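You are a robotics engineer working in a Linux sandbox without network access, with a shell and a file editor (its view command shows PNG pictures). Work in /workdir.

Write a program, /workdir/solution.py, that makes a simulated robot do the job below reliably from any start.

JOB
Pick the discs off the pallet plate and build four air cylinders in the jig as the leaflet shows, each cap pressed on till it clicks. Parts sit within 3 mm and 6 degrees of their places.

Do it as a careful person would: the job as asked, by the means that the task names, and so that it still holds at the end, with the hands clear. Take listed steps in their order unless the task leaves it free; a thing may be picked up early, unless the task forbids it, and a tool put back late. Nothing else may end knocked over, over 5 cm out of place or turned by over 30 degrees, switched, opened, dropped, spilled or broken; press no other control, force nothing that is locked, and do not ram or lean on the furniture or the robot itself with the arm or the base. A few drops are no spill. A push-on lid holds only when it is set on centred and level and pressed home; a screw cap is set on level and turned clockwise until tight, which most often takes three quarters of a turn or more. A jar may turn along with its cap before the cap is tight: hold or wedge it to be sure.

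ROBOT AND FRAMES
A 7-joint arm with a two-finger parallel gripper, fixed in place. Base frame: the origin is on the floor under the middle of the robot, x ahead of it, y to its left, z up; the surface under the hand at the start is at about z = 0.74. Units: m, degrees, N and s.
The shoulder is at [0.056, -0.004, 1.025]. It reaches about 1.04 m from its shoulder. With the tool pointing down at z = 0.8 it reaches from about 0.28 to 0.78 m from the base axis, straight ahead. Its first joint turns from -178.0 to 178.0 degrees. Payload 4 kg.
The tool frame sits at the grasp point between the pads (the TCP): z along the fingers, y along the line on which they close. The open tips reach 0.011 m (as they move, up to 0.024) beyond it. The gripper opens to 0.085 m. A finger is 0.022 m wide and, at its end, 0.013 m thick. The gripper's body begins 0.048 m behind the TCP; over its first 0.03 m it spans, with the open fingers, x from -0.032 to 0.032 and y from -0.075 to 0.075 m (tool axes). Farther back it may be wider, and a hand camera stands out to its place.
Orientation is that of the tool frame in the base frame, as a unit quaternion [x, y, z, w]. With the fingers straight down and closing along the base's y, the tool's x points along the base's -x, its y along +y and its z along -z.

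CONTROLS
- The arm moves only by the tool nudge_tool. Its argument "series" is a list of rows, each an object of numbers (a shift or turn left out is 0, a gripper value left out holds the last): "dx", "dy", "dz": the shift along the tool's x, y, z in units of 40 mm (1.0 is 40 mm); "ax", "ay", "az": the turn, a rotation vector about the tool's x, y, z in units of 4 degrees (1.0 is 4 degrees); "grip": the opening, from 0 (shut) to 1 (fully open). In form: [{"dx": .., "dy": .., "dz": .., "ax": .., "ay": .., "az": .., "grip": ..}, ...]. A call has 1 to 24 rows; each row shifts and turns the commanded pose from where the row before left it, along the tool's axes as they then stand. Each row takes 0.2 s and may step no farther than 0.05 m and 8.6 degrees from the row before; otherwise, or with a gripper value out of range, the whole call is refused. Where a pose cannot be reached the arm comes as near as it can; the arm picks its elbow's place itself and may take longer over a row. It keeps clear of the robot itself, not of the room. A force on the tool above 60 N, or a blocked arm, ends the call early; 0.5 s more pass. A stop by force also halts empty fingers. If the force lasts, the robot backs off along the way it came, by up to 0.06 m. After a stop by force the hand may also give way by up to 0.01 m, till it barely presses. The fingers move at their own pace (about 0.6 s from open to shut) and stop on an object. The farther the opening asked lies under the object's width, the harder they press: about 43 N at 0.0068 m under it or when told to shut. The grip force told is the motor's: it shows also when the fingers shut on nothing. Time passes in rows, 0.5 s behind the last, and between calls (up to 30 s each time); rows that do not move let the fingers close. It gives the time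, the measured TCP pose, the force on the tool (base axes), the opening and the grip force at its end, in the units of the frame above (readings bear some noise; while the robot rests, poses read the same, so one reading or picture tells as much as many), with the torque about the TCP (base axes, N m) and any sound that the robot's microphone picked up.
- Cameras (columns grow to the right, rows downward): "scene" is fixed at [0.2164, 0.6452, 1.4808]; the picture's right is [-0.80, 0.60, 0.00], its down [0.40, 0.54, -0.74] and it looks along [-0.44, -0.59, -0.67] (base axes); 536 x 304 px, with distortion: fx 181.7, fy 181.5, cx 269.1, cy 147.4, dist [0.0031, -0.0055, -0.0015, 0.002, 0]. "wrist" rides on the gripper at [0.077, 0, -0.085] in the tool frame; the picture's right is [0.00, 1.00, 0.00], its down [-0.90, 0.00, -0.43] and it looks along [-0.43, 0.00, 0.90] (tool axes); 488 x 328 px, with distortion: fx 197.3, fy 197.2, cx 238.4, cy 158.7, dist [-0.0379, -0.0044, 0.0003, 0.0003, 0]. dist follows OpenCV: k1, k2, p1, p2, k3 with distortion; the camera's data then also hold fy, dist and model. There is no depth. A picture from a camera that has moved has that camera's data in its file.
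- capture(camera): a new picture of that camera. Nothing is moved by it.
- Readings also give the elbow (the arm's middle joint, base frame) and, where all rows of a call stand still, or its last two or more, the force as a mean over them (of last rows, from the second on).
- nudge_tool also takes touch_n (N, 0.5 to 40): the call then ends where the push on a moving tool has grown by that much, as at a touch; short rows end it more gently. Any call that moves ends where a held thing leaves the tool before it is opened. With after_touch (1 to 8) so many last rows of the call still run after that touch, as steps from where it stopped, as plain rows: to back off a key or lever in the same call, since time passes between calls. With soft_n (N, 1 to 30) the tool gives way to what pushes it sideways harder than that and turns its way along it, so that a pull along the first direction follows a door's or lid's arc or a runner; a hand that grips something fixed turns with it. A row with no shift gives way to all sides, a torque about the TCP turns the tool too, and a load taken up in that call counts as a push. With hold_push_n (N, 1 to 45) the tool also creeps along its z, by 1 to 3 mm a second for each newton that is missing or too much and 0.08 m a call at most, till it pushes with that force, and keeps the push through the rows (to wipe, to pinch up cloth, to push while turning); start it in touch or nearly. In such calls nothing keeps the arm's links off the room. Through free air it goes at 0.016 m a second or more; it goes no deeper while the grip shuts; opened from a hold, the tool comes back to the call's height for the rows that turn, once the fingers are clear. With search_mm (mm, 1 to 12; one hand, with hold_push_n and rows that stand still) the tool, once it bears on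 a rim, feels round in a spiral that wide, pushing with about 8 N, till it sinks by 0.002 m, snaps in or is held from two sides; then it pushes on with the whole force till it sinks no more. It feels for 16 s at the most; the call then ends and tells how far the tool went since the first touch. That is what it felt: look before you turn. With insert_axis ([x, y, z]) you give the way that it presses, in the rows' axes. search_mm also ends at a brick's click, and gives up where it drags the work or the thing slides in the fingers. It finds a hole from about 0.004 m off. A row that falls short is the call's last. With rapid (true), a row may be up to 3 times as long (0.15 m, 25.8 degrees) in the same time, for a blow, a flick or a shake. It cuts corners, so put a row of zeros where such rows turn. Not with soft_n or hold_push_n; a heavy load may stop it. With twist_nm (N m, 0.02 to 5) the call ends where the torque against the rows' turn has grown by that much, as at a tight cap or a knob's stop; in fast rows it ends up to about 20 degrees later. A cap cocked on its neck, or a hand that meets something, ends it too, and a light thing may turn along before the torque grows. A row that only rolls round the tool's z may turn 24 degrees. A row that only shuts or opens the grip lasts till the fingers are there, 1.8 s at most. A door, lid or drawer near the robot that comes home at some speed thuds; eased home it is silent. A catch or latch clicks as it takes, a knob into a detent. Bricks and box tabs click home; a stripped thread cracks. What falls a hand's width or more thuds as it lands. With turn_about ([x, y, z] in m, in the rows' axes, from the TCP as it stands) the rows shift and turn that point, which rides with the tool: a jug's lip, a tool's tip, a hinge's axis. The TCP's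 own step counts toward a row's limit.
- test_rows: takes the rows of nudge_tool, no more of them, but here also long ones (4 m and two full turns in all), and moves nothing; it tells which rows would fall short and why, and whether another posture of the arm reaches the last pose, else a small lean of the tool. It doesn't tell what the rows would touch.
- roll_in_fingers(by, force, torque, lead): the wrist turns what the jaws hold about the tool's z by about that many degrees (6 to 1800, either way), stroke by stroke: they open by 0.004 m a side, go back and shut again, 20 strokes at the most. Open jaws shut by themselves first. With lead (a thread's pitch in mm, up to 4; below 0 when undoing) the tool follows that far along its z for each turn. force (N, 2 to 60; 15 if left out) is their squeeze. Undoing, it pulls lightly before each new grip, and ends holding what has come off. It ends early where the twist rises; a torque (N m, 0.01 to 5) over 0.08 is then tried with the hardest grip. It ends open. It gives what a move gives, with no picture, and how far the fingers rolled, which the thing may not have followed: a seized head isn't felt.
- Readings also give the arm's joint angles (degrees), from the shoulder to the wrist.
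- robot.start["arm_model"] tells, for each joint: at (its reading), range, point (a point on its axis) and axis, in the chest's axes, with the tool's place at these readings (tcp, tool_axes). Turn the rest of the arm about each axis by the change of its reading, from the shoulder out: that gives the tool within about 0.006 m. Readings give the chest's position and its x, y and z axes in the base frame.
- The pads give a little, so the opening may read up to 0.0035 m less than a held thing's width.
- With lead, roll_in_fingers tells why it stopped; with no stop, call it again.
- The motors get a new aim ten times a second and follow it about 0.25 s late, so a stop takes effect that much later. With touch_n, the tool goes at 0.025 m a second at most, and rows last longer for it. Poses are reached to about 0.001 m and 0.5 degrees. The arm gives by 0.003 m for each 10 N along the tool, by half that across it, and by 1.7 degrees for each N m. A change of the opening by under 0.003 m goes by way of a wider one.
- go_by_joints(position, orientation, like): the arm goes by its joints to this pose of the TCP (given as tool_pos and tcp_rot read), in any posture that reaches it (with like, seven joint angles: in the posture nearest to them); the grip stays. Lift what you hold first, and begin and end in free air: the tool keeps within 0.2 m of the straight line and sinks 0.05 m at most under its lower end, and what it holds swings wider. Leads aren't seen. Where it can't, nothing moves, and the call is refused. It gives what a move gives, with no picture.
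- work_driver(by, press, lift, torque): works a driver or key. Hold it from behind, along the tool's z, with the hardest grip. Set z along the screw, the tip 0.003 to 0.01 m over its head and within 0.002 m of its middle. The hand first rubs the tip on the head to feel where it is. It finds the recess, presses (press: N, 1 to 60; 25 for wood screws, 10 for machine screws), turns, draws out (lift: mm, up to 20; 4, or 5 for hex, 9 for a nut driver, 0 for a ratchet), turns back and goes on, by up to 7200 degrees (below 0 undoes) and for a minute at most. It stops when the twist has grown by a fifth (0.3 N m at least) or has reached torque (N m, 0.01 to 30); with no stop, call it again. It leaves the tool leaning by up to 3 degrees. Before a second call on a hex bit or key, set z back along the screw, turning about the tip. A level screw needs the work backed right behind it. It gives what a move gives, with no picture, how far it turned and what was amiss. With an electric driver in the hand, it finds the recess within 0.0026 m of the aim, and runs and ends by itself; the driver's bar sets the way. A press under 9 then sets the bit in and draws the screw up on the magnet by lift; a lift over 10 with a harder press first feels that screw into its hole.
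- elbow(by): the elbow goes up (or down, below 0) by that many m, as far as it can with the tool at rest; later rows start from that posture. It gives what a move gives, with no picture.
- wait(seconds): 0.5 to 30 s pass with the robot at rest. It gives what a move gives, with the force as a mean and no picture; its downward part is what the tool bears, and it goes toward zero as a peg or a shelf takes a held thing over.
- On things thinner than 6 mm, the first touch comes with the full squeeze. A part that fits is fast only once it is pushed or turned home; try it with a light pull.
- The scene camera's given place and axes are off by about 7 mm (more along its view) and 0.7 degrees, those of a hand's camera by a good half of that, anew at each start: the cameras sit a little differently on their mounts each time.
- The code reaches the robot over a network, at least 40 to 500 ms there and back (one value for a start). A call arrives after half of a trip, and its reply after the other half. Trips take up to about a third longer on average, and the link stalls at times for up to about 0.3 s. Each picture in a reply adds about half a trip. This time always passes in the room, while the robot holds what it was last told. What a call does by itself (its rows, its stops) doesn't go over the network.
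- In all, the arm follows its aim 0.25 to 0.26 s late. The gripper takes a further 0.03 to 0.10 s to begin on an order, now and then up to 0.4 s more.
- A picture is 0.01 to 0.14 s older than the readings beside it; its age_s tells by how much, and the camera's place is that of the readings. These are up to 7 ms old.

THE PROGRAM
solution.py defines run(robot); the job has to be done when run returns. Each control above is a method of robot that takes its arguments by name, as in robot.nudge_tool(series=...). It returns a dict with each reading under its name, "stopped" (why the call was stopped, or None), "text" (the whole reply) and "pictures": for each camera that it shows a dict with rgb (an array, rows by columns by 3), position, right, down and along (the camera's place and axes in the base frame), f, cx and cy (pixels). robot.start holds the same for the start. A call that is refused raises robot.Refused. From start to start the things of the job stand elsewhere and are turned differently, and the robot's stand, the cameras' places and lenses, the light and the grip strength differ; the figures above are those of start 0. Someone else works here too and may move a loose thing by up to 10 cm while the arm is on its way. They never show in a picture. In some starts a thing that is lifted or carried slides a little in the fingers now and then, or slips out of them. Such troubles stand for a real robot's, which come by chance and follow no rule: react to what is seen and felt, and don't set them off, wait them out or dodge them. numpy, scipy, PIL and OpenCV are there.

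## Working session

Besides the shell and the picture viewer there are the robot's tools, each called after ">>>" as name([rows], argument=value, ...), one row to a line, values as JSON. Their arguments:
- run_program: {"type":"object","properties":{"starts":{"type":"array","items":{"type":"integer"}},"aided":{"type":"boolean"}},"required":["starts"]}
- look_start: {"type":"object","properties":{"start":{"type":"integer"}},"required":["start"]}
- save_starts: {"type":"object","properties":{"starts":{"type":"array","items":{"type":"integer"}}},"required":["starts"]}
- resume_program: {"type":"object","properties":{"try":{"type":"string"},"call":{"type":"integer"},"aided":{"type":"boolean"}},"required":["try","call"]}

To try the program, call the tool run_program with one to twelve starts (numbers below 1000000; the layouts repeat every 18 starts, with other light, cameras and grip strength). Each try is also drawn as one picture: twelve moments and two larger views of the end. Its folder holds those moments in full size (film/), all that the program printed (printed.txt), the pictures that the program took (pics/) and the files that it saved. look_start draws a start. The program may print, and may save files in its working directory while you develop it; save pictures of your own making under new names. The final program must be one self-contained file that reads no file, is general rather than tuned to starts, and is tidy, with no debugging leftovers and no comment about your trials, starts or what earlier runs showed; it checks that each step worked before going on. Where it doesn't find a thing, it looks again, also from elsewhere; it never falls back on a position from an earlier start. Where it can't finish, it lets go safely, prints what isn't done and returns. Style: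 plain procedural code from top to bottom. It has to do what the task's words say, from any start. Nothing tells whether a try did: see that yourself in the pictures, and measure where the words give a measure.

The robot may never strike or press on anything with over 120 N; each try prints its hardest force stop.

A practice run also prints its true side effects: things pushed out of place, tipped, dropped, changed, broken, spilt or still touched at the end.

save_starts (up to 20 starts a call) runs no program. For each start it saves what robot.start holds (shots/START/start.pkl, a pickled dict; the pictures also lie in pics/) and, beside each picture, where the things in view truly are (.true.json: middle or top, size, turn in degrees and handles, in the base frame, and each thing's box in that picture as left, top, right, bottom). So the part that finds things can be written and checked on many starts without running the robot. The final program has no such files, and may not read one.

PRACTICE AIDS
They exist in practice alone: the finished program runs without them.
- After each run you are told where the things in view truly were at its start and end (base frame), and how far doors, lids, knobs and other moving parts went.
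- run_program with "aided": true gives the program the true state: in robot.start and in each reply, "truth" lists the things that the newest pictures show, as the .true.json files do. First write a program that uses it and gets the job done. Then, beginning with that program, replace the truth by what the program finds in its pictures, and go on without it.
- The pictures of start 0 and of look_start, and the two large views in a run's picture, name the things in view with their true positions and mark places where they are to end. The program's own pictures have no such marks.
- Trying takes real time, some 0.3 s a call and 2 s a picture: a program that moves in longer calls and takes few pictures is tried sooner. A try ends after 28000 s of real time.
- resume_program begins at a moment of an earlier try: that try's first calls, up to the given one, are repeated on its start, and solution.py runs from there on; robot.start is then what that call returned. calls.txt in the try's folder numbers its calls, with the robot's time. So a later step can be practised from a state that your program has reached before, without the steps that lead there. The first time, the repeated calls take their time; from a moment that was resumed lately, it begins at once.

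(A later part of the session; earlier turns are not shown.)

```bash
cd /workdir && cat dev/p6.py dev/p7.py
```

```text
# ---------------------------------------------------------------- picking up and setting down

# Where a part is gripped (radius, from and to above its foot), and the fingertips' height above its foot for fitting it.
HANDLES = {'disc': (0.02, 0.0, 0.025, 0.011), 'short disc': (0.02, 0.0, 0.022, 0.010),
           'piston': (0.0048, 0.008, 0.031, 0.023), 'spring': (0.0075, 0.0, 0.011, 0.0035),
           'cap': (0.02, 0.004, 0.008, 0.0015)}
LEAST_LEAN, MOST_LEAN = -35, 62


def loose_parts():
    return [part for part in world['parts'] if 'built' not in part]


def forget(part):
    world['parts'] = [other for other in world['parts'] if other is not part]


def clearance(heights, openings, pos, rot, margin):
    """For each pose, how far the hand could sink at any of the openings, with a margin to the sides."""
    pads, rest = (np.vstack(group) for group in zip(*map(hand_points, openings)))
    return np.minimum(headroom(widened(heights, margin), pads, pos, rot),
                      headroom(widened(heights, margin + 0.006), rest, pos, rot) - 0.003)


def plan_grasp(part, daring):
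    """The best grasp across a part; a direct one holds it as it is needed for fitting."""
    shape, centre, axis = part['shape'], part['pose'][:3], part['pose'][3:]
    radius, low, high, tips = HANDLES[shape]
    foot, tilt = centre - axis * height(shape) / 2, angle_between(axis, UP)
    yaw, lean, offset = grid(np.arange(-180, 180, 7.5), np.arange(-180, 180, 10), np.linspace(-0.008, 0.008, 5)).T
    rot = frame(axis) @ tool_rotation(yaw, lean)
    direct = (lean == 0) & (tilt < (1 if shape == 'spring' else 40))
    between = np.where(direct[:, None], foot + tips * axis, foot + (low + high) / 2 * axis + 0.006 * rot[..., 2])
    pos = between + offset[:, None] * rot[..., 0] - tip_depth(2 * radius) * rot[..., 2]
    effort = strain(pos, rot)
    keep = (rot[:, 2, 2] < -0.4) & (np.abs(rot[:, 2, 1]) < 0.5) & (effort < 1.1) & (np.abs(lean) < 180)
    pos, rot, lean, direct, effort = (values[keep] for values in (pos, rot, lean, direct, effort))
    if shape == 'spring':
        lean = wrap(2 * lean - 30) / 2 + 15
    body = surface(part)
    heights = painted(obstacles(part), body[np.linalg.norm(np.cross(body - centre, axis), axis=1) > radius + 0.001])
    handle = foot + np.linspace(low, high, 12)[:, None] * axis
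    plans = []
    for gap in (0.0035, 0.007):
        openings = 2 * radius + np.array([0, gap, 2 * gap])
        lifted = pos + np.maximum(0.001 - clearance(heights, openings, pos, rot, 0.001), 0)[:, None] * UP
        across, _, along = ((handle - lifted[:, None]) @ rot).transpose(2, 0, 1)
        bite = np.minimum(0.011 - np.abs(across), tip_depth(2 * radius) - along).max(1)
        corners = lifted[:, None] + grid([-0.011, 0.011], [0], [tip_depth(2 * radius)]) @ rot.transpose(0, 2, 1)
        drop = np.maximum(-dot(corners - foot, axis).min(1), 0)
        cost = (np.where(direct, 0, 4 + np.abs(lean - np.clip(lean, LEAST_LEAN, MOST_LEAN)) / 10 + drop / 0.004)
                + 2 * effort + 8 * ramp(effort, 0.75, 1.1) + 6 * ramp(bite, 0.006, 0.001) + 100 * (bite < 0.0002)
                + np.abs(across).min(1) / 0.008 + 3 * np.abs(rot[:, 2, 1]) + (1 + rot[:, 2, 2]) + 0.8 * (gap < 0.005)
                + sum(0.7 * (clearance(heights, openings[::2], lifted, rot, margin) < 0) for margin in (0.002, 0.004, 0.007))
                + angle_between(rot[..., 0], arm['aim_rot'][:, 0]) / 400 + daring * rng.random(len(pos)))
        best = cost.argmin() if len(cost) else None
        if best is not None and cost[best] < 100:
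            plans.append({'cost': cost[best], 'pos': lifted[best], 'rot': rot[best], 'opening': openings[2],
                          'direct': direct[best], 'bite': bite[best]})
    return min(plans, key=lambda plan: plan['cost'], default=None)


def holds(part):
    return abs(arm['opening'] - 2 * HANDLES[part['shape']][0]) < 0.0025


def pick(robot, part, grasp):
    """Grip a part and lift it."""
    pos, rot = grasp['pos'], grasp['rot']
    width = 2 * HANDLES[part['shape']][0]
    above = pos + (surface(part)[:, 2].max() - (pos + tip_depth(width) * rot[:, 2])[2] + 0.014) * UP
    grip(robot, grasp['opening'])
    travel(robot, above, rot)
    sinking = tip_depth(width) - tip_depth(grasp['opening'])
    shallow = grasp['bite'] < 0.004
    if move(robot, pos - shallow * (sinking + 0.003) * UP, rot, 0.003, touch=3):
        if arm['pos'][2] > pos[2] + 0.003:
            raise Trouble('the fingers met something on the way down')
        move(robot, arm['aim'] + (sinking - 0.001 * shallow) * UP, rot)
    grip(robot, width - 0.0075)
    if not holds(part):
        grip(robot, grasp['opening'])
        raise Trouble('the fingers did not close on the part')
    centre, axis = (part['pose'][:3] - arm['pos']) @ arm['rot'], part['pose'][3:] @ arm['rot']
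    part['in_hand'], arm['load'] = np.r_[centre * [1, 0, 1], unit(axis * [1, 0, 1])], part
    move(robot, pos + 0.02 * UP, rot, 0.01)


def let_go(robot, part):
    """Open the fingers, note where the part was left and rise clear of it."""
    held = part['in_hand']
    part['pose'], arm['load'] = np.r_[arm['pos'] + arm['rot'] @ held[:3], arm['rot'] @ held[3:]], None
    grip(robot, 2 * HANDLES[part['shape']][0] + 0.012)
    move(robot, arm['aim'] + 0.03 * UP, step=0.015)


def set_down(robot, part):
    """Stand the held part on a clear patch of the mat, as upright as the hand can turn it."""
    heights, held = obstacles(part), part['in_hand']
    room = cv2.distanceTransform((heights < TABLE + 0.001).astype(np.uint8), cv2.DIST_L2, 5) * MAP_CELL
    spots = grid(np.arange(0.3, 0.8, 0.02), np.arange(-0.6, 0.6, 0.02), [TABLE])
    spots = spots[on_bench(spots, 0.045) & (room[cells(spots)] > 0.035)]
    merit = (np.linalg.norm((spots - arm['pos'])[:, :2], axis=1) / 0.25 + 3 * ramp(room[cells(spots)], 0.07, 0.035)
             + 10 * strain(spots + 0.03 * UP, np.tile(tool_rotation(0), (len(spots), 1, 1))) + ~on_bench(spots, 0.08))
    index, yaw, lean = grid(np.argsort(merit)[:150:5], np.arange(-180, 180, 15), np.linspace(LEAST_LEAN, MOST_LEAN, 21)).T
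    rot, index = tool_rotation(yaw, lean), index.astype(int)
    axis = rot @ held[3:]
    tilt = angle_between(np.abs(axis) if part['shape'] == 'spring' else axis, UP)
    pos = spots[index] + depth_below(part['shape'], axis)[:, None] * UP - rot @ held[:3]
    width = 2 * HANDLES[part['shape']][0]
    drop = np.maximum(-clearance(heights, [width, width + 0.012], pos, rot, 0.006), 0)
    effort = strain(pos, rot)
    best = np.argmin(merit[index] + tilt / 6 + drop / 0.003 + 2 * effort + 20 * (effort > 0.8)
                     + angle_between(rot[..., 0], arm['aim_rot'][:, 0]) / 180)
    pos, rot = pos[best] + drop[best] * UP, rot[best]
    travel(robot, pos + 0.016 * UP, rot, part)
    move(robot, pos - 0.008 * UP, rot, 0.002, touch=3)
    let_go(robot, part)
    part['pose'][2:] = np.r_[TABLE + height(part['shape']) / 2, UP]


def regain(robot):
    """Rise from where the hand is, and bring a twisted arm back into its usual posture."""
    for rise in (0.02, 0.03):
        with suppress(Trouble):
            move(robot, arm['aim'] + rise * UP, step=0.015)
    if arm['joints'][5] < 0 or np.abs(arm['joints'][[2, 4]]).max() > 100:
        with suppress(Trouble):
            move(robot, np.r_[min(arm['aim'][0], world['jig'][0] + 0.1), arm['aim'][1], max(arm['aim'][2], HOME[2])])
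        go_home(robot)


def recover(robot):
    """After a trouble: set down what is still held, or look for what has fallen."""
    part, where = arm['load'], arm['pos']
    regain(robot)
    if part and holds(part):
        set_down(robot, part)
    elif part:
        arm['load'] = None
        forget(part)
        world['disc_lost'] = STEPS[part['shape']] == 0
        grip(robot, FULL_OPENING)
        search_near(robot, np.r_[where[:2], 0.755], 0.22, 0.14)
        if np.abs(where[:2] - world['jig'][:2]).max() < 0.15:
            check_jig(robot)


def promise(part):
    """How likely a part is to be what it seems, after the vain tries at its place."""
    return part['likeness'] - 0.1 * sum(np.linalg.norm(part['pose'][:2] - spot) < 0.008 for spot in world['vain'])


def inspect(robot, part):
    """Look closely at a part; gives it as it is now seen, or None if it isn't there."""
    centre = part['pose'][:3]
    grip(robot, FULL_OPENING)
    if np.abs(centre[:2] - world['jig'][:2]).max() < 0.08:
        check_jig(robot)
    else:
        search_near(robot, centre, 0.16, 0.06, 2 if centre[2] > PALLET[4] else 3)
    alike = [other for other in loose_parts() if (other['shape'], other['colour']) == (part['shape'], part['colour'])
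             and np.linalg.norm(other['pose'][:2] - centre[:2]) < 0.04]
    if not alike:
        world['vain'].append(centre[:2])
    return min(alike, key=lambda other: np.linalg.norm(other['pose'][:3] - centre), default=None)


def lift(robot, part, daring):
    """Pick a part up; gives the grasp, or None if the fingers have no room."""
    world['vain'].append(part['pose'][:2])
    grasp = plan_grasp(part, daring)
    if grasp:
        pick(robot, part, grasp)
        world['vain'].pop()
    return grasp


def set_aside(robot, part, daring):
    """Move a part that is in the way to a clear patch."""
    part = inspect(robot, part)
    if part and lift(robot, part, daring):
        set_down(robot, part)


def search(robot, shape, daring):
    """Look for a missing part: under the caps that lie aslant, all over the bench and on the jig."""
    covers = [part for part in loose_parts() if part['shape'] == 'cap' and part['pose'][5] < 0.99]
    world['searches'] += 1
    world['disc_lost'] = STEPS[shape] == 0
    if shape == 'spring' and covers and world['searches'] > 1:
        place = covers[0]['pose'][:3].copy()
        set_aside(robot, covers[0], daring)
        search_near(robot, place, 0.16, 0.06)
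    else:
        grip(robot, FULL_OPENING)
        search_bench(robot)
        check_jig(robot)


def take(robot, shape, colour, daring, first):
    """Try to get a part of that kind into the hand, held for fitting; gives it, or None if more has to be done."""
    part = max((part for part in first or loose_parts() if (part['shape'], part['colour']) == (shape, colour)),
               key=promise, default=None)
    if not part or promise(part) < 0:
        search(robot, shape, daring)
        return None
    last_seen = part['pose'][:3]
    part = inspect(robot, part)
    if not part:
        search_near(robot, last_seen, 0.23, 0.13)
        return None
    grasp = lift(robot, part, daring)
    if grasp and grasp['direct']:
        return part
    if grasp:
        set_down(robot, part)
    else:
        others = [other for other in loose_parts() if other is not part]
        set_aside(robot, min(others, key=lambda other: np.linalg.norm(other['pose'][:3] - last_seen), default=part), daring)
    return None


# ---------------------------------------------------------------- building

# The leaflet's cylinders 1 to 4, each from the bottom up.
CYLINDERS = [[(disc, disc_colour), ('piston', piston_colour), ('spring', 'silver'), ('cap', 'blue')]
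             for disc, disc_colour, piston_colour in (('disc', 'red', 'black'), ('short disc', 'black', 'silver'),
                                                      ('disc', 'silver', 'silver'), ('disc', 'red', 'black'))]
POCKET_FLOOR, BORE_FLOOR, ROD_TOP = 0.756, 0.761, 0.792


def level_turn(pos, opening, stack):
    """An easy turn of the upright tool at a place, with room for the fingers beside the stack."""
    rot = tool_rotation(np.arange(-180, 180, 15))
    spots = np.tile(pos, (len(rot), 1))
    others = [surface(part) for part in world['parts'] if part is not arm['load'] and not any(part is own for own in stack)]
    heights = painted(world['ground'], np.vstack(others)) if others else world['ground']
    cost = (3 * strain(spots, rot) + angle_between(rot[..., 0], arm['aim_rot'][:, 0]) / 180
            + sum(3 * (clearance(heights, [opening], spots, rot, margin) < 0.001) for margin in (0.002, 0.006)))
    return rot[cost.argmin()]


def middle_of(number):
    stack = world['stacks'][number]
    return stack[0]['pose'][:2] if stack else placed(POCKETS, world['jig'])[number, :2]


def rim_of(number):
    return POCKET_FLOOR + height(CYLINDERS[number][0][0])


def seat_of(number, step):
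    """The height at which the foot of a cylinder's part rests."""
    return (POCKET_FLOOR, BORE_FLOOR, BORE_FLOOR + 0.006, rim_of(number) - 0.004)[step]


def build_in(part, number):
    stack = world['stacks'][number]
    part['pose'][2:] = np.r_[seat_of(number, len(stack)) + height(part['shape']) / 2, UP]
    part['built'] = number
    stack.append(part)


def fit(robot, part, number):
    """Lower the held part into or onto a cylinder until it is seated or threaded, and let go."""
    shape, step, rim = part['shape'], STEPS[part['shape']], rim_of(number)
    held, width = part['in_hand'], 2 * HANDLES[shape][0]
    foot = held[:3] - held[3:] * height(shape) / 2
    entry = (JIG_TOP, rim, ROD_TOP, ROD_TOP)[step]
    end = max(seat_of(number, step), rim + tip_depth(width) - foot[2]) if step else POCKET_FLOOR
    rot = level_turn(np.r_[middle_of(number), end + foot[2]], width + 0.012, world['stacks'][number])
    origin = np.r_[middle_of(number), 0] - rot @ foot
    travel(robot, origin + (entry + 0.016) * UP, rot, part)
    for shift in np.vstack([np.zeros(3), 0.002 * RING[::4]]):
        if shift.any():
            move(robot, origin + shift + (entry + 0.005) * UP, rot)
        touched = move(robot, origin + shift + (end - 0.004) * UP, rot, 0.002, touch=3)
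        if step == 0 or arm['pos'][2] - origin[2] < entry - 0.004:
            break
    else:
        raise Trouble(f'the {shape} did not go in')
    if not touched or not holds(part):
        raise Trouble(f'the {shape} did not meet its seat')
    let_go(robot, part)
    if step == 0 and part['pose'][2] > end + height(shape) / 2 + 0.003:
        check_jig(robot)
    else:
        build_in(part, number)


def press_cap(robot, number):
    """Press a cylinder's cap with the fingertips on both sides of the rod; tells whether it clicked and stays home."""
    stack, opening = world['stacks'][number], 0.017
    home = np.r_[stack[1]['pose'][:2], surface(stack[3])[:, 2].max() + tip_depth(opening)]
    rot = level_turn(home, opening, stack)
    grip(robot, opening)
    travel(robot, home + 0.028 * UP, rot)
    move(robot, home + 0.016 * UP, rot)
    if move(robot, home + 0.004 * UP, rot, 0.002, touch=3):
        home = arm['aim']
    for depth in (0.005, 0.005, 0.006, 0.006):
        earlier = arm['clicks']
        move(robot, home - depth * UP, rot, 0.0015)
        move(robot, home + 0.004 * UP, rot, 0.005)
        if 0 < earlier == arm['clicks']:
            break
    regain(robot)
    clicks, arm['clicks'] = arm['clicks'], 0
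    return clicks > 0


def map_stacks():
    """Enter the discs and pistons in the jig into the map of floors."""
    map_fixtures()
    for stack in world['stacks']:
        if stack:
            points = surface(stack[0])
            points[np.linalg.norm((points - stack[0]['pose'][:3])[:, :2], axis=1) < 0.015, 2] = BORE_FLOOR + 0.006 * (len(stack) > 1)
            world['floor'] = painted(world['floor'], points)


def take_out(number):
    """Count a cylinder's topmost part as loose again."""
    part = world['stacks'][number].pop()
    del part['built']
    return part


def judge_seat(views, number):
    """Enter whether the views show this step's part in its seat on a cylinder."""
    stack, step = world['stacks'][number], world['step']
    shape, colour = CYLINDERS[number][step]
    pose, value = fit_place(shape, 'changed', views, middle_of(number), seat_of(number, step), 0.002)
    part = {'shape': shape, 'colour': colour, 'pose': pose, 'likeness': value}
    evidence = value + np.mean([view['changed'][covered(view, [surface(part)[::7]]) > 0].mean() for view in views]) / 2
    world['dbg'].append((number, shape, len(stack) > step, value, evidence, tint(shape, pose, views)))
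    if len(stack) > step and evidence < 0.2:
        forget(take_out(number))
    elif len(stack) == step and evidence > 0.33 and (step > 1 or tint(shape, pose, views) == colour):
        other, better = fit_leaning(shape, 'changed', views, pose, 0.01, np.arange(seat_of(number, step), ROD_TOP, 0.003))
        world['dbg'].append((number, 'other', False, better, angle_between(other[3:], UP), np.round(other[:3] - pose[:3], 3).tolist()))
        if better < value + 0.05 or (abs(other[5]) > 0.98 and np.linalg.norm(other[:3] - pose[:3]) < 0.004):
            world['parts'] = [loose for loose in world['parts'] if not overlap(part, loose)] + [part]
            build_in(part, number)


def check_jig(robot):
    """Compare the jig with how it looked before this step: find what is fitted and what lies loose on it."""
    grip(robot, FULL_OPENING)
    views, step = [], world['step']
    for earlier in world['before']:
        travel(robot, *earlier['stand'])
        view = capture(robot)
        views.append({**view, 'changed': changes(view, earlier), 'stand': earlier['stand']})
    for number, stack in enumerate(world['stacks']):
        judge_seat(views, number)
        if 0 < len(stack) < 4:
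            disc = stack[0]
            disc['pose'], disc['likeness'] = fit_place(disc['shape'], CUES[disc['colour']], views, disc['pose'], POCKET_FLOOR, 0.003)
            for part in stack[1:]:
                part['pose'][:2] = disc['pose'][:2]
    map_stacks()
    done = [np.vstack([surface(part)[::7] for part in stack]) for stack in world['stacks'] if len(stack) > step]
    for view in views:
        view['odd'] = np.where(covered(view, world['pieces']['jig'] + [surface(part)[::7] for part in world['parts'] if 'built' in part]),
                               view['changed'] * (1 - cv2.dilate(covered(view, done), np.ones((5, 5)))), view['odd'])
    if len(done) < 4:
        find_parts(views, (world['jig'][:2] - 0.095, world['jig'][:2] + 0.095), on_jig=True)
    return views


def finished(number):
    """Whether this step is done on a cylinder."""
    stack = world['stacks'][number]
    return len(stack) > world['step'] and (len(stack) < 4 or 'clicked' in stack[3])


def advance(robot, number, daring):
    """Do the next thing that this step needs on a cylinder."""
    stack, step = world['stacks'][number], world['step']
    shape, colour = CYLINDERS[number][step]
    in_the_way = [part for part in loose_parts()
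                  if np.linalg.norm(part['pose'][:2] - middle_of(number)) < 0.041 and promise(part) > 0.15]
    if in_the_way and (len(stack) > step or (in_the_way[0]['shape'], in_the_way[0]['colour']) != (shape, colour)):
        set_aside(robot, in_the_way[0], daring)
    elif len(stack) == step:
        if part := take(robot, shape, colour, daring, in_the_way):
            fit(robot, part, number)
    elif press_cap(robot, number):
        stack[3]['clicked'] = True
    elif lift(robot, cap := take_out(number), daring):
        set_down(robot, cap)


def add_part(robot, number):
    """Put this step's part on a cylinder, trying again after troubles."""
    troubles = world['searches'] = 0
    troubled = False
    for _ in range(20):
        if finished(number) or world['searches'] > 3:
            return
        try:
            if troubled:
                recover(robot)
            else:
                advance(robot, number, troubles)
            troubled = False
        except Trouble as trouble:
            print(f'cylinder {number + 1}, {CYLINDERS[number][world["step"]][0]}: {trouble}')
            troubles, troubled = troubles + 1, True


def do_step(robot):
    """Do one step of the leaflet on all cylinders and see that it is done."""
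    for _ in range(3):
        for number in range(len(CYLINDERS)):
            add_part(robot, number)
            if arm['load']:
                raise Trouble('a part could not be set down')
        try:
            views = check_jig(robot)
        except Trouble:
            regain(robot)
            continue
        if all(map(finished, range(len(CYLINDERS)))):
            world['before'] = views
            return
    raise Trouble('a step could not be finished')


def withdraw(robot):
    """Put down what is still held and take the hand clear of the work."""
    if arm['load']:
        with suppress(Trouble):
            move(robot, np.r_[arm['aim'][:2], TABLE + 0.025], step=0.003, touch=3)
        with suppress(Trouble):
            let_go(robot, arm['load'])
    with suppress(Trouble):
        regain(robot)


def run(robot):
    arm.update(clicks=0, load=None)
    world.update(parts=[], stacks=[[] for _ in CYLINDERS], vain=[], disc_lost=False, dbg=[])
    note(robot.start)
    arm['aim'], arm['aim_rot'] = arm['pos'], arm['rot']
    set_up_camera(robot.start)
    try:
        go_home(robot)
        survey(robot)
        for step in range(4):
            world['step'] = step
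            do_step(robot)
        print('All four cylinders are built.')
    except Trouble as trouble:
        print(f'Stopped: {trouble}.')
        for number, (stack, wanted) in enumerate(zip(world['stacks'], CYLINDERS), 1):
            missing = [shape for shape, _ in wanted[len(stack):]] + ['pressing the cap'] * ('clicked' not in (stack or [{}])[-1])
            if missing:
                print(f'Not done on cylinder {number}: {", ".join(missing)}.')
    withdraw(robot)
```

```bash
cd /workdir && cat dev/off.py dev/t27.py dev/t17.py dev/lay.py lg.sh mk.sh; ls runs dev shots | head -120
```

```text
# offline harness
import sys,pickle,time,json,glob,os
import numpy as np
np.set_printoptions(suppress=True,linewidth=170,precision=4)
def build(*parts):
    G={}
    exec(compile(''.join(open(f'/workdir/dev/{p}.py').read() for p in parts),'sol','exec'),G)
    return G
def open_data(G,path):
    d=pickle.load(open(path,'rb')); G['arm'].clear(); G['world'].clear(); G['arm']['clicks']=0
    G['note'](d['start']); G['set_up_camera'](d['start'])
    def mk(v):
        if isinstance(v,list): return [mk(x) for x in v]
        if isinstance(v,dict) and 'picture' in v: return G['make_view'](v['picture'],v['pos'],v['opening'])
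        if isinstance(v,dict): return {k:mk(x) for k,x in v.items()}
        return v
    return {k:(mk(v) if k!='start' else v) for k,v in d.items()}
def mosaic(G,views,centre,half,cell,key='rgb'):
    P=G['level_grid'](np.array(centre),half,cell); S=[];
    for v in views:
        uv=G['project'](v,P); f=G['sample'](v['free'],uv)>0.99
        im=G['sample'](v[key],uv).astype(np.float32); im[~f]=np.nan; S.append(im)
    import warnings; warnings.simplefilter('ignore')
    return np.nan_to_num(np.nanmedian(S,0))
TJ={0:None}
def truth_jig(d):
    D=np.array([t['centre'] for t in d['truth'] if t['name']=='cylinder disc']); return np.r_[D[:,:2].min(0)-[0.009,0.187],0]
def overlay(G,v,shape,pose,half=0.028,n=190,draw=True,centre=None):
    import cv2
    P=pose[:3] if centre is None else centre; uv=G['project'](v,P); o=G['eye'](v)[0]; s=half/np.linalg.norm(P-o)*197*2/n
    M=np.array([[s,0,uv[0]-s*n/2],[0,s,uv[1]-s*n/2]])
    im=cv2.warpAffine(v['rgb'],M,(n,n),flags=cv2.WARP_INVERSE_MAP|cv2.INTER_CUBIC)
    if draw:
        pts,nr,L,outer=G['contour'](shape,pose[None],o,0.0)
        for q,l,ou in zip((G['project'](v,pts[0])-M[:,2])/s,L[0],outer[0]):
            if l>0: cv2.circle(im,(int(q[0]*16),int(q[1]*16)),16,(255,0,255) if ou else (255,255,0),-1,cv2.LINE_AA,4)
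    return im
def kind_of(G,c,J):
    T=c['truth']; P=np.array(T['centre']); V=c['views']
    shape={'cylinder disc':'disc','rod piston':'piston','cylinder cap':'cap','return spring':'spring'}[T['name']]
    if T['size'][2]==0.022: shape='short disc'
    if shape=='disc': col='red' if P[0]-J[0]<0.04 else 'grey'
    elif shape=='piston': col='black' if np.mean([G['sample'](v['black'],G['project'](v,P[None,None])) for v in V])>0.4 else 'grey'
    else: col={'short disc':'black','cap':'blue','spring':'grey'}[shape]
    floor=0.786 if 'disc' in shape else (0.748 if T['foot_top_z'][0]>0.745 else 0.74)
    return shape,col,floor,P,V
def open_dump(G,run):
    D=pickle.load(open(f'/workdir/runs/{run}/dump.pkl','rb')); G['arm'].clear(); G['world'].clear(); G['arm'].update(D['arm']); G['world'].update(D['world']); G['map_fixtures']()
    return D
def load_item(G,it):
    G['world']['parts']=[dict(p) for p in it['parts']]
    return [G['make_view'](v['picture'],v['pos'],v['opening']) for v in it['views']]
import sys; sys.path.insert(0,'dev')
from off import *
import cv2
G=build('p1','p2','p3','p4','p5','p6','p7')
D=open_dump(G,sys.argv[1]); rows=[]
J=G['world']['jig']
for c in map(int,sys.argv[2:]):
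    it=[d for d in D['dump'] if d['call']==c and d['kind']=='find'][0]
    V=load_item(G,it); cen=np.r_[np.mean(it['region'],0),0.745]
    print(c,np.rint((cen[:2]-J[:2])*1e3),[(t['name'].split()[1],np.rint((t['centre']-np.r_[J[:2],.74])*1e3).tolist(),t['tilt']) for t in it['truth'] if np.abs(t['centre'][:2]-cen[:2]).max()<0.13])
    rows.append(np.hstack([overlay(G,v,'cap',np.r_[cen,0,0,1],0.06,260,False) for v in (V*3)[:3]]))
cv2.imwrite('v/a.png',np.vstack(rows)[...,::-1])
exec(open('/workdir/dev/off.py').read())
G=build('p1','p2','p3','p4','p5'); globals().update(G)
cache=pickle.load(open('dev/cache.pkl','rb')); I=[]
NM={'cylinder disc':'disc','rod piston':'piston','cylinder cap':'cap','return spring':'spring'}
def rep(parts,TT,J,only=None):
    o=[]
    for q in parts:
        C=[t for t in TT if NM[t['name']] in q['shape']]; k=[np.linalg.norm(t['centre']-q['pose'][:3]) for t in C]; T=C[np.argmin(k)]
        ok=min(k)<0.012
        if only and ok and not only(q,min(k)): continue
        o.append('%s%s%s %d%s %s'%('' if ok else '!',q['colour'][0],q['shape'][0].upper(),q['likeness']*100,'/%d'%(q['share']*100) if 'share' in q else '',('%.1f'%(min(k)*1e3)+('T%d:%d'%(T['tilt'],angle_between(q['pose'][3:],UP)) if T['tilt'] or q['pose'][5]<1 else '')) if ok else '(%d,%d)T%d'%(*((q['pose'][:2]-J[:2])*1e3),angle_between(q['pose'][3:],UP))))
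    return ' | '.join(o)
for p in list(cache)[int(sys.argv[1]):int(sys.argv[2])]:
    d=open_data(G,p); arm['mount_error']=cache[p][0]; world.update(cache[p][1]); map_fixtures(); J=world['jig']; world['parts']=[]; world['disc_lost']=False
    V=[make_view(*v['source']) for v in d['survey']+d['cal']]; R=(J[:2]+[-.2,-.55],J[:2]+[.42,.4]); t=time.time()
    TT=[x for x in d['truth'] if x['name'] in NM]
    if sys.argv[3]=='s':
        find_parts(V,R); print(p[9:16],'%.0fs'%(time.time()-t),rep(world['parts'],TT,J))
    else:
        o=[]
        for c in d['close']:
            if 'cap' in c['truth']['name']: continue
            V=[make_view(*v['source']) for v in c['views']]; P=np.array(c['truth']['centre'][:2]); world['parts']=[]; world['disc_lost']=False
            find_parts(V,(P-0.06,P+0.06))
            if not any(NM[c['truth']['name']] in q['shape'] and np.linalg.norm(q['pose'][:2]-P)<0.01 for q in world['parts']): o.append('MISS '+c['truth']['name'])
            o.append(rep(world['parts'],TT,J,lambda q,e:np.linalg.norm(q['pose'][:2]-P)<0.01))
        print(p[9:16],'%.0fs'%(time.time()-t),' | '.join(o))
import re,ast
L=open('v/log.txt').read().split('--- ')[1:]
LAY={}
for blk in L:
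    lines=blk.strip().split('\n'); n=lines[0]; D=[]; o=[]
    for l in lines[1:]:
        m=re.match(r"\s*\('([a-z ]+)', \(([^)]*)\)\) \[([^\]]*)\] (\S+) (\S+) \[([^\]]*)\]",l)
        if not m: continue
        nm=m.group(1); p=[float(x) for x in m.group(2).split(',')]
        if 'disc' in nm: D.append(p)
        elif len(nm.split())>1 and nm.split()[1] in('cap','piston','spring'): o.append((nm.split()[1][0],p,m.group(5)))
    if not D: print(n,'no discs'); continue
    J=(min(d[0] for d in D)-0.009,min(d[1] for d in D)-0.187)
    LAY[n]=J,o
    if __name__=='__main__': print(n,'J(%.2f,%.2f)'%J,' '.join('%s(%d,%d,%d%s)'%(k,(p[0]-J[0])*1e3,(p[1]-J[1])*1e3,(p[2]-.74)*1e3,'' if t=='0' else ',T'+t) for k,p,t in o))
#!/bin/bash
# compact view of a run's log
grep -v -E "^ *[0-9]+ (picked|fit |FITTED|PRINT cyl|check)|stop: touch|\['heard: snap'\]|elbow|stop: .*held thing" /workdir/runs/$1/log.txt | sed -E 's/silver/s/g; s/black/k/g; s/blue //g; s/piston/P/g; s/spring/S/g; s/short disc/D/g; s/disc/D/g; s/<run_path>.Trouble: //; s/, /,/g; s/ direct / d/; s/ roll 0//; s/ \([0-9.]+s\)//; s/ T0 / /g; s/ open [0-9]+//; s/ lean 0//; s/cylinder /c/; s/views [0-9]+s:/v/; s/INJECTED //; s/\.0([],])/\1/g; s/the held thing left the tool/LEFT/; s/stopped in row [0-9]+: //' | cut -c1-${2:-200}
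#!/bin/bash
cd /workdir; cat dev/p1.py dev/p2.py dev/p3.py dev/p4.py dev/p5.py dev/p6.py dev/p7.py ${1:-dev/dbg.py} > solution.py; python3 -m pyflakes solution.py 2>/dev/null | head; python3 -c "import ast;ast.parse(open('solution.py').read())"
dev:
base.py
base2.py
cache.pkl
collect1.py
collect2.py
dbg.py
exp1.py
exp2.py
lay.py
off.py
p1.py
p2.py
p3.py
p4.py
p5.py
p6.py
p7.py
sheet.py
t1.py
t10.py
t11.py
t12.py
t13.py
t14.py
t15.py
t16.py
t17.py
t18.py
t19.py
t2.py
t20.py
t21.py
t22.py
t23.py
t24.py
t25.py
t26.py
t27.py
t28.py
t3.py
t4.py
t5.py
t6.py
t7.py
t8.py
t9.py
vis0.py

runs:
002_start1
003_start5
004_start5
005_start2
006_start2
007_start2
008_start2
009_start2
010_start2
011_start2
012_start12
012_start8
013_start30
013_start31
014_start32
014_start35
014_start38
014_start40
014_start42
014_start43
014_start44
014_start47
015_start32
016_start18
016_start19
017_start22
017_start48
018_start21
018_start50
019_start27
019_start34
020_start27
020_start34
021_start27
021_start34
022_start24
022_start26

shots:
0
1
10
11
12
13
14
15
16
17
2
3
4
5
6
7
8
9
```

```bash
cd /workdir && ./lg.sh 022_start26 220 | head -120
```

```text
  25 calibrate True [1.3,1.3,-3.4,-6.1,-5.3,-1.3] [649.5,-30] -0.19 [35.    0.09]
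  64 find 17v red D [9,313,59] L0.70 | red D [9,187,59] L0.60 | k D [71,188,57] L0.51 | s D [71,312,59] L0.27 | cap [80,-190,12] L0.46 | cap [123,-5,4] L0.46 | cap [-38,-284,12] L0.46 | cap [138,62,7] T10 L0.45 | k P [-1
  73 find 2v red D [10,313,59] L0.54
  73 grasp red D [10,313,59] L0.54 err[0.2,-0,0.5] -> cost 0.8 d1 bite 11.0 yaw 150
  94 find 2v k D [71,187,57] L0.45
  94 grasp k D [71,187,57] L0.45 err[-0.3,-0.3,0] -> cost 1.3 d1 bite 11.0 yaw 52
 115 find 2v s D [72,313,59] L0.27
 115 grasp s D [72,313,59] L0.27 err[0.5,0.3,0.5] -> cost 4.1 d0 bite 9.4 yaw 59 lean 20
 128 set down s D [-89,311,12] L0.27
 139 find 3v 
 148 find 3v red D [9,187,59] L0.60 | s D [9,310,59] L0.19 | s P [-84,310,21] T35 L0.23/0.62 | s S [-78,331,8] T79 L0.21/0.68
 155 find 2v 
 165 find 3v red D [9,187,59] L0.60 | s D [-88,308,13] L0.38/0.48
 178 find 3v 
 187 find 3v red D [9,187,59] L0.60 | s D [-45,343,13] L0.32/0.51
 198 find 3v 
 209 find 3v s P [-42,344,27] T19 L0.23/0.62
 210 SEARCH BENCH
 258 find 15v s P [410,-546,21] T48 L0.23/0.38 | s D [2,324,62] L0.20 | cap [80,-190,12] L0.50 | cap [123,-5,4] L0.50 | cap [141,60,8] T167 L0.44 | cap [-38,-284,12] L0.43 | red D [9,191,65] T10 L0.75 | k P [-155,-10,16]
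 271 find 3v 
 271    tests 1di* 0.53/1.01 r 2sh* 0.53/0.99 b 3di 0.01/0.01 s 4di -0.01/-0.01 s
 278 find 2v s S [-54,331,9] T31 L0.40/0.78 | s P [-44,346,85] T10 L0.39/0.59
 287 find 3v s D [-44,342,14] T4 L0.36/0.50
 299 find 3v 
 309 find 3v s P [-42,344,27] T18 L0.21/0.66
 310 SEARCH BENCH
 358 find 15v s P [410,-546,21] T48 L0.23/0.38 | red D [11,186,59] L0.58 | cap [138,62,7] T10 L0.50 | cap [-38,-284,12] L0.46 | cap [123,-6,4] L0.46 | cap [80,-190,12] L0.44 | s D [-45,343,13] L0.48/0.51 | k P [-156,-9,1
 370 find 3v s P [85,-87,12] T102 L0.21/0.55
 370    tests 1di* 0.54/1.01 r 2sh* 0.53/1.00 b 3di 0.01/0.01 s 4di -0.01/-0.01 s
 384 find 3v 
 394 find 3v s P [-42,344,27] T18 L0.23/0.58
 395 SEARCH BENCH
 444 find 14v s P [410,-546,21] T48 L0.23/0.38 | red D [9,187,59] L0.57 | cap [124,-5,4] L0.51 | cap [138,62,7] T10 L0.50 | cap [-38,-284,12] L0.47 | cap [79,-190,12] L0.44 | s D [-44,343,13] L0.41/0.46 | k P [-155,-10,1
 454 find 3v 
 454    tests 1di* 0.55/1.02 r 2sh* 0.53/1.00 b 3di 0.01/0.02 s 4di -0.02/-0.02 s
 469 find 3v 
 479 find 3v s P [-41,343,21] T33 L0.22/0.61
 480 SEARCH BENCH
 529 find 15v s P [410,-546,21] T48 L0.23/0.38 | s P [417,317,21] T47 L0.35/0.37 | s P [414,357,21] T46 L0.22/0.47 | red D [9,188,59] L0.62 | cap [-38,-284,12] L0.48 | cap [123,-6,4] L0.45 | cap [79,-190,12] L0.44 | cap 
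 541 find 3v s D [-36,74,20] T88 L0.39/0.50
 541    tests 1di* 0.55/1.02 r 2sh* 0.53/1.00 b 3di 0.01/0.02 s 4di -0.01/-0.01 s
 549 find 2v red D [10,187,59] L0.54
 549 grasp red D [10,187,59] L0.54 err[0,-0.2,0.5] -> cost 0.0 d1 bite 11.0 yaw 59
 555 DROP red D [38,-38,95]
 556 TROUBLE c4,D: LEFT (injected) [687.5,-67.5,835] 32.8 [-17,57,-26,58,23,69,53]
 571 find 3v s P [-32,95,37] T88 L0.21/0.35 | cap [137,62,7] T11 L0.48 | cap [122,-5,4] L0.44 | red D [25,24,35] L0.57 | s P [-21,-124,16] L0.38/0.68 | s S [115,69,6] L0.36/0.83 | s P [85,-113,16] L0.33/0.47
 582 find 3v red D [25,24,35] L0.51
 582    tests 1di* 0.54/1.02 r 2sh* 0.52/1.00 b 3di 0.08/0.43 r 4di -0.01/0.01 s
 596 find 3v red D [25,24,35] L0.50
 596    tests 1di* 0.53/1.01 r 2sh* 0.53/1.00 b 3di 0.08/0.43 r 4di -0.01/-0.00 s
 596 grasp red D [25,24,35] L0.50 err[-0.2,0.5,0.5] -> cost 0.3 d1 bite 11.0 yaw -22
 616 find 3v 
 616    tests 1di* 0.56/1.03 r 2sh* 0.55/1.02 b 3di 0.02/0.02 s 4di* 0.55/1.03 r
 617 SEARCH BENCH
 666 find 15v s P [410,-546,21] T48 L0.23/0.38 | s P [417,317,21] T47 L0.35/0.37 | s P [414,357,21] T46 L0.22/0.47 | cap [80,-190,12] L0.48 | cap [123,-5,4] L0.46 | cap [138,62,6] T8 L0.46 | cap [-38,-284,12] L0.44 | s D
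 676 find 3v 
 676    tests 1di* 0.56/1.02 r 2sh* 0.53/1.00 b 3di 0.01/0.02 s 4di* 0.54/1.02 r
 691 find 3v 
 702 find 3v s P [-41,343,21] T33 L0.21/0.60
 703 SEARCH BENCH
 751 find 15v s P [410,-546,21] T48 L0.23/0.38 | s P [417,317,21] T47 L0.35/0.37 | s P [414,357,21] T46 L0.22/0.47 | cap [80,-190,12] L0.45 | cap [-38,-284,12] L0.44 | cap [123,-5,4] L0.41 | cap [142,63,8] T167 L0.40 | s
 761 find 3v 
 761    tests 1di* 0.54/1.01 r 2sh* 0.53/0.99 b 3di 0.00/0.02 s 4di* 0.53/1.00 r
 762 SEARCH BENCH
 813 find 14v s P [410,-546,21] T48 L0.23/0.38 | s P [417,317,21] T47 L0.35/0.37 | s P [414,357,21] T46 L0.22/0.47 | cap [138,62,6] T9 L0.47 | cap [80,-190,12] L0.46 | cap [122,-5,4] L0.45 | cap [-38,-283,12] L0.43 | s D
 823 find 3v 
 823    tests 1di* 0.55/1.03 r 2sh* 0.55/1.02 b 3di 0.02/0.02 s 4di* 0.55/1.03 r
 824 SEARCH BENCH
 874 find 14v s P [410,-546,21] T48 L0.23/0.38 | s P [417,317,21] T47 L0.35/0.37 | s P [414,357,21] T46 L0.22/0.47 | cap [138,62,7] T11 L0.48 | cap [123,-6,4] L0.47 | cap [80,-189,12] L0.46 | cap [-38,-284,12] L0.46 | s 
 884 find 3v 
 884    tests 1di* 0.54/1.01 r 2sh* 0.52/0.99 b 3di 0.01/0.01 s 4di* 0.54/1.01 r
 897 find 3v 
 897    tests 1di* 0.55/1.02 r 2sh* 0.53/1.00 b 3di 0.01/0.02 s 4di* 0.55/1.02 r
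 898 SEARCH BENCH
 948 find 14v s P [410,-546,21] T48 L0.23/0.38 | s P [417,317,21] T47 L0.35/0.37 | s P [414,357,21] T46 L0.22/0.47 | cap [138,62,7] T10 L0.49 | cap [123,-5,4] L0.49 | cap [80,-190,12] L0.48 | cap [-38,-284,12] L0.46 | s 
 958 find 3v s P [-76,88,21] T30 L0.20/0.34
 958    tests 1di* 0.55/1.02 r 2sh* 0.54/1.01 b 3di 0.01/0.01 s 4di* 0.54/1.02 r
 959 SEARCH BENCH
1005 find 15v s P [410,-546,21] T48 L0.23/0.38 | s P [417,317,21] T47 L0.35/0.37 | s P [414,357,21] T46 L0.22/0.47 | cap [123,-5,4] L0.48 | cap [80,-190,12] L0.46 | cap [137,61,7] T10 L0.46 | cap [-38,-284,12] L0.43 | s 
1015 find 3v s P [-75,86,21] T31 L0.22/0.33
1015    tests 1di* 0.55/1.03 r 2sh* 0.53/1.00 b 3di 0.01/0.02 s 4di* 0.56/1.03 r
1016 SEARCH BENCH
1062 find 14v s P [410,-546,21] T48 L0.23/0.38 | s P [417,317,21] T47 L0.35/0.37 | s P [414,357,21] T46 L0.22/0.47 | cap [79,-190,12] L0.48 | cap [123,-6,4] L0.44 | cap [-39,-283,12] L0.44 | cap [140,63,4] L0.36 | s D [-
1072 find 3v 
1072    tests 1di* 0.56/1.03 r 2sh* 0.54/1.01 b 3di 0.02/0.02 s 4di* 0.54/1.02 r
1082 find 3v k P [-156,-9,16] L0.43/0.79
1092 find 3v k P [-155,-9,16] L0.41/0.85
1093 SEARCH BENCH
1144 find 15v s P [410,-546,21] T48 L0.23/0.38 | s P [417,317,21] T47 L0.35/0.37 | s P [414,357,21] T46 L0.22/0.47 | cap [79,-189,12] L0.48 | cap [-38,-284,12] L0.46 | cap [138,62,6] T10 L0.44 | cap [123,-5,4] L0.43 | s 
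1156 find 3v 
1156    tests 1di* 0.54/1.01 r 2sh* 0.52/0.99 b 3di 0.02/0.02 s 4di* 0.56/1.03 r
1167 find 3v 
1167    tests 1di* 0.55/1.02 r 2sh* 0.54/1.00 b 3di 0.01/0.02 s 4di* 0.55/1.02 r
1167 PRINT Stopped: a step could not be finished.
1167 PRINT Not done on c1: P,S,cap,pressing the cap.
1167 PRINT Not done on c2: P,S,cap,pressing the cap.
1167 PRINT Not done on c3: D,P,S,cap,pressing the cap.
1167 PRINT Not done on c4: P,S,cap,pressing the cap.
```

```bash
cd /workdir && python3 dev/t27.py 022_start26 139 178 198 278 && ./lg.sh 022_start24 200 | head -70
```

```text
139 [-89. 311.] [('disc', [-88.0, 310.0, 12.0], 0), ('disc', [10.0, 187.0, 58.0], 0), ('plate', [41.0, 250.0, 27.0], 0)]
178 [-88. 308.] [('disc', [-44.0, 343.0, 12.0], 0), ('disc', [10.0, 187.0, 58.0], 0), ('plate', [41.0, 250.0, 27.0], 0)]
198 [-45. 343.] [('disc', [-44.0, 343.0, 12.0], 0), ('plate', [41.0, 250.0, 27.0], 0)]
278 [  2. 324.] [('disc', [-44.0, 343.0, 12.0], 0), ('plate', [41.0, 250.0, 27.0], 0)]
  25 calibrate True [0.2,1.2,-1.4,-4.8,3.6,-1.8] [549.8,19.7] -0.67 [32.    0.09]
  60 find 17v red D [9,186,59] L0.64 | red D [9,314,59] L0.57 | k D [71,186,57] L0.57 | s D [71,314,59] L0.34 | cap [95,-36,9] T22 L0.48 | cap [-95,-227,4] L0.46 | cap [121,-404,4] L0.46 | cap [-14,96
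  67 find 2v red D [10,187,59] L0.51
  67 grasp red D [10,187,59] L0.51 err[0.4,0.1,0.5] -> cost 0.0 d1 bite 11.0 yaw 135
  87 find 2v k D [72,188,57] L0.41
  87 grasp k D [72,188,57] L0.41 err[0.8,0.4,0] -> cost 0.0 d1 bite 11.0 yaw -29
  94 DROP k D [-37,-38,93]
  95 TROUBLE c2,D: LEFT (inject [512.5,-18.4,833] 32.8 [11,35,19,103,-15,44,-14]
 108 find 3v cap [95,-36,9] T22 L0.48 | cap [-14,96,14] T45 L0.36 | k P [-39,-162,24] T1 L0.43/0.57
 119 find 3v cap [95,-36,9] T22 L0.48 | s D [-19,12,42] T43 L0.28/0.81
 119    tests 1di* 0.34/0.82 r 2sh 0.02/0.05 s 3di 0.03/0.03 s 4di -0.01/-0.01 s
 120 SEARCH BENCH
 166 find 15v red D [9,314,59] L0.59 | s D [70,313,59] L0.26 | cap [-95,-228,4] L0.46 | cap [121,-404,4] L0.46 | cap [-15,96,13] T39 L0.43 | cap [97,-36,13] T152 L0.39 | s S [-3,-309,14] L0.51/0.85 | 
 176 find 3v s P [-47,88,31] L0.21/0.30 | s D [-17,11,45] T50 L0.26/0.81
 176    tests 1di* 0.35/0.82 r 2sh 0.01/0.04 s 3di 0.01/0.02 s 4di 0.00/0.02 s
 177 SEARCH BENCH
 222 find 15v red D [8,313,59] L0.58 | s D [70,312,59] L0.27 | cap [-95,-228,4] L0.48 | cap [121,-404,4] L0.47 | cap [95,-37,10] T24 L0.46 | cap [-15,96,13] T41 L0.42 | s S [-4,-309,14] L0.58/0.82 | k
 232 find 3v s P [10,87,43] T29 L0.22/0.41 | s D [-17,11,45] T50 L0.26/0.82
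 232    tests 1di* 0.33/0.80 r 2sh -0.00/0.01 s 3di 0.01/0.02 s 4di -0.03/-0.02 s
 233 SEARCH BENCH
 280 find 15v red D [10,313,59] L0.54 | s D [71,313,59] L0.27 | cap [-95,-227,4] L0.47 | cap [121,-404,4] L0.45 | cap [95,-37,9] T21 L0.45 | cap [-16,96,13] T40 L0.44 | k P [81,-272,24] L0.51/0.88 | s
 290 find 3v s D [-19,12,41] T42 L0.35/0.81
 290    tests 1di* 0.34/0.82 r 2sh 0.01/0.02 s 3di 0.02/0.02 s 4di 0.00/0.01 s
 291 SEARCH BENCH
 338 find 15v red D [8,313,59] L0.64 | s D [71,313,59] L0.27 | cap [-95,-227,4] L0.46 | cap [121,-404,4] L0.46 | cap [95,-36,9] T23 L0.45 | cap [-15,97,14] T44 L0.39 | k P [81,-272,24] L0.52/0.89 | k 
 349 find 3v s P [4,93,21] T39 L0.20/0.41 | s D [-19,12,41] T42 L0.36/0.80
 349    tests 1di* 0.36/0.84 r 2sh 0.02/0.03 s 3di 0.01/0.02 s 4di -0.01/-0.00 s
 361 find 3v s P [4,93,21] T39 L0.20/0.41 | s D [-19,12,41] T42 L0.36/0.80
 361    tests 1di* 0.35/0.83 r 2sh 0.00/0.01 s 3di 0.01/0.01 s 4di -0.02/-0.02 s
 361 grasp s D [-19,12,41] T42 L0.36/0.80 err[-0.1,1.3,-2] T44 -> cost 4.1 d0 bite 11.0 yaw -64 lean -2
 373 set down s D [-89,159,12] L0.36/0.80
 386 find 3v 
 395 find 3v cap [-16,96,13] T42 L0.39 | k D [-90,160,11] L0.41/0.48
 402 find 2v s D [71,312,59] L0.25
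 402 grasp s D [71,312,59] L0.25 err[0.2,-1.2,0.5] -> cost 0.5 d1 bite 11.0 yaw 14
 420 find 2v red D [9,314,59] L0.51
 420 grasp red D [9,314,59] L0.51 err[0.2,0.5,0.5] -> cost 0.0 d1 bite 11.0 yaw 135
 441 find 3v 
 441    tests 1di* 0.51/0.98 r 2sh 0.02/0.11 s 3di* 0.27/0.65 s 4di 0.48/0.97 r 4ot 0.53/4.15 [-0,0,0.001]
 453 find 3v 
 453    tests 1di* 0.54/1.01 r 2sh -0.00/0.01 s 3di* 0.26/0.64 s 4di* 0.48/0.96 r
 464 find 3v 
 475 find 3v cap [-16,96,13] T41 L0.40 | k D [-90,160,11] L0.41/0.49
 485 find 3v k P [-86,164,21] T51 L0.20/0.66
 494 find 3v cap [-16,96,14] T42 L0.43 | s D [-90,162,13] L0.32/0.49
 495 SEARCH BENCH
 547 find 15v cap [95,-36,9] T21 L0.49 | cap [121,-404,4] L0.46 | cap [-95,-227,4] L0.45 | cap [-16,96,13] T41 L0.43 | k P [81,-273,24] L0.52/0.90 | s S [-4,-309,14] L0.52/0.86 | k P [-39,-162,24] L0.
 557 find 3v 
 557    tests 1di* 0.53/0.99 r 2sh 0.03/0.09 s 3di* 0.28/0.65 s 4di* 0.46/0.95 r
 558 SEARCH BENCH
 605 find 15v cap [-95,-227,4] L0.48 | cap [95,-37,10] T23 L0.46 | cap [121,-404,4] L0.46 | cap [-15,96,13] T40 L0.42 | s D [-88,162,13] L0.38/0.52 | k P [80,-273,24] L0.51/0.90 | k P [-39,-162,24] L0
 615 find 3v 
 615    tests 1di* 0.54/1.00 r 2sh 0.00/0.08 s 3di* 0.26/0.64 s 4di* 0.46/0.95 r
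 616 SEARCH BENCH
 661 find 14v s D [73,313,59] L0.20 | cap [-95,-227,4] L0.47 | cap [121,-404,4] L0.47 | cap [95,-37,9] T22 L0.46 | cap [-15,97,14] T44 L0.40 | k P [81,-272,24] L0.50/0.89 | s S [-4,-308,14] L0.47/0.83
 672 find 3v s P [8,90,20] T63 L0.20/0.45
 672    tests 1di* 0.52/0.98 r 2sh 0.00/0.02 s 3di* 0.28/0.66 s 4di* 0.47/0.95 r
 673 SEARCH BENCH
 725 find 15v cap [-95,-228,4] L0.49 | cap [121,-404,4] L0.47 | cap [95,-36,9] T20 L0.45 | cap [-15,97,14] T43 L0.42 | s D [-87,161,13] L0.41/0.56 | k P [-39,-162,24] L0.48/0.74 | s S [-4,-309,14] L0.
 736 find 3v 
 736    tests 1di* 0.53/0.99 r 2sh 0.01/0.06 s 3di* 0.27/0.65 s 4di* 0.48/0.96 r
 747 find 3v 
 747    tests 1di* 0.53/0.99 r 2sh 0.02/0.11 s 3di* 0.28/0.66 s 4di* 0.47/0.96 r
 748 SEARCH BENCH
 794 find 15v k P [415,370,14] T129 L0.27/0.30 | cap [-95,-228,4] L0.48 | cap [121,-404,4] L0.47 | cap [95,-37,9] T23 L0.46 | cap [-14,100,17] T133 L0.37 | s D [-90,164,13] L0.43/0.50 | k P [81,-273,2
 806 find 3v s S [-46,81,8] T90 L0.26/0.73
 806    tests 1di* 0.54/1.00 r 2sh -0.00/0.01 s 3di* 0.29/0.67 s 4di* 0.47/0.96 r
 807 SEARCH BENCH
 853 find 15v k P [415,370,14] T129 L0.27/0.30 | cap [-95,-227,4] L0.48 | cap [95,-36,9] T21 L0.47 | cap [121,-404,4] L0.45 | cap [-15,96,13] T40 L0.41 | k D [-89,161,11] L0.48/0.46 | k P [81,-272,24]
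 864 find 3v 
```

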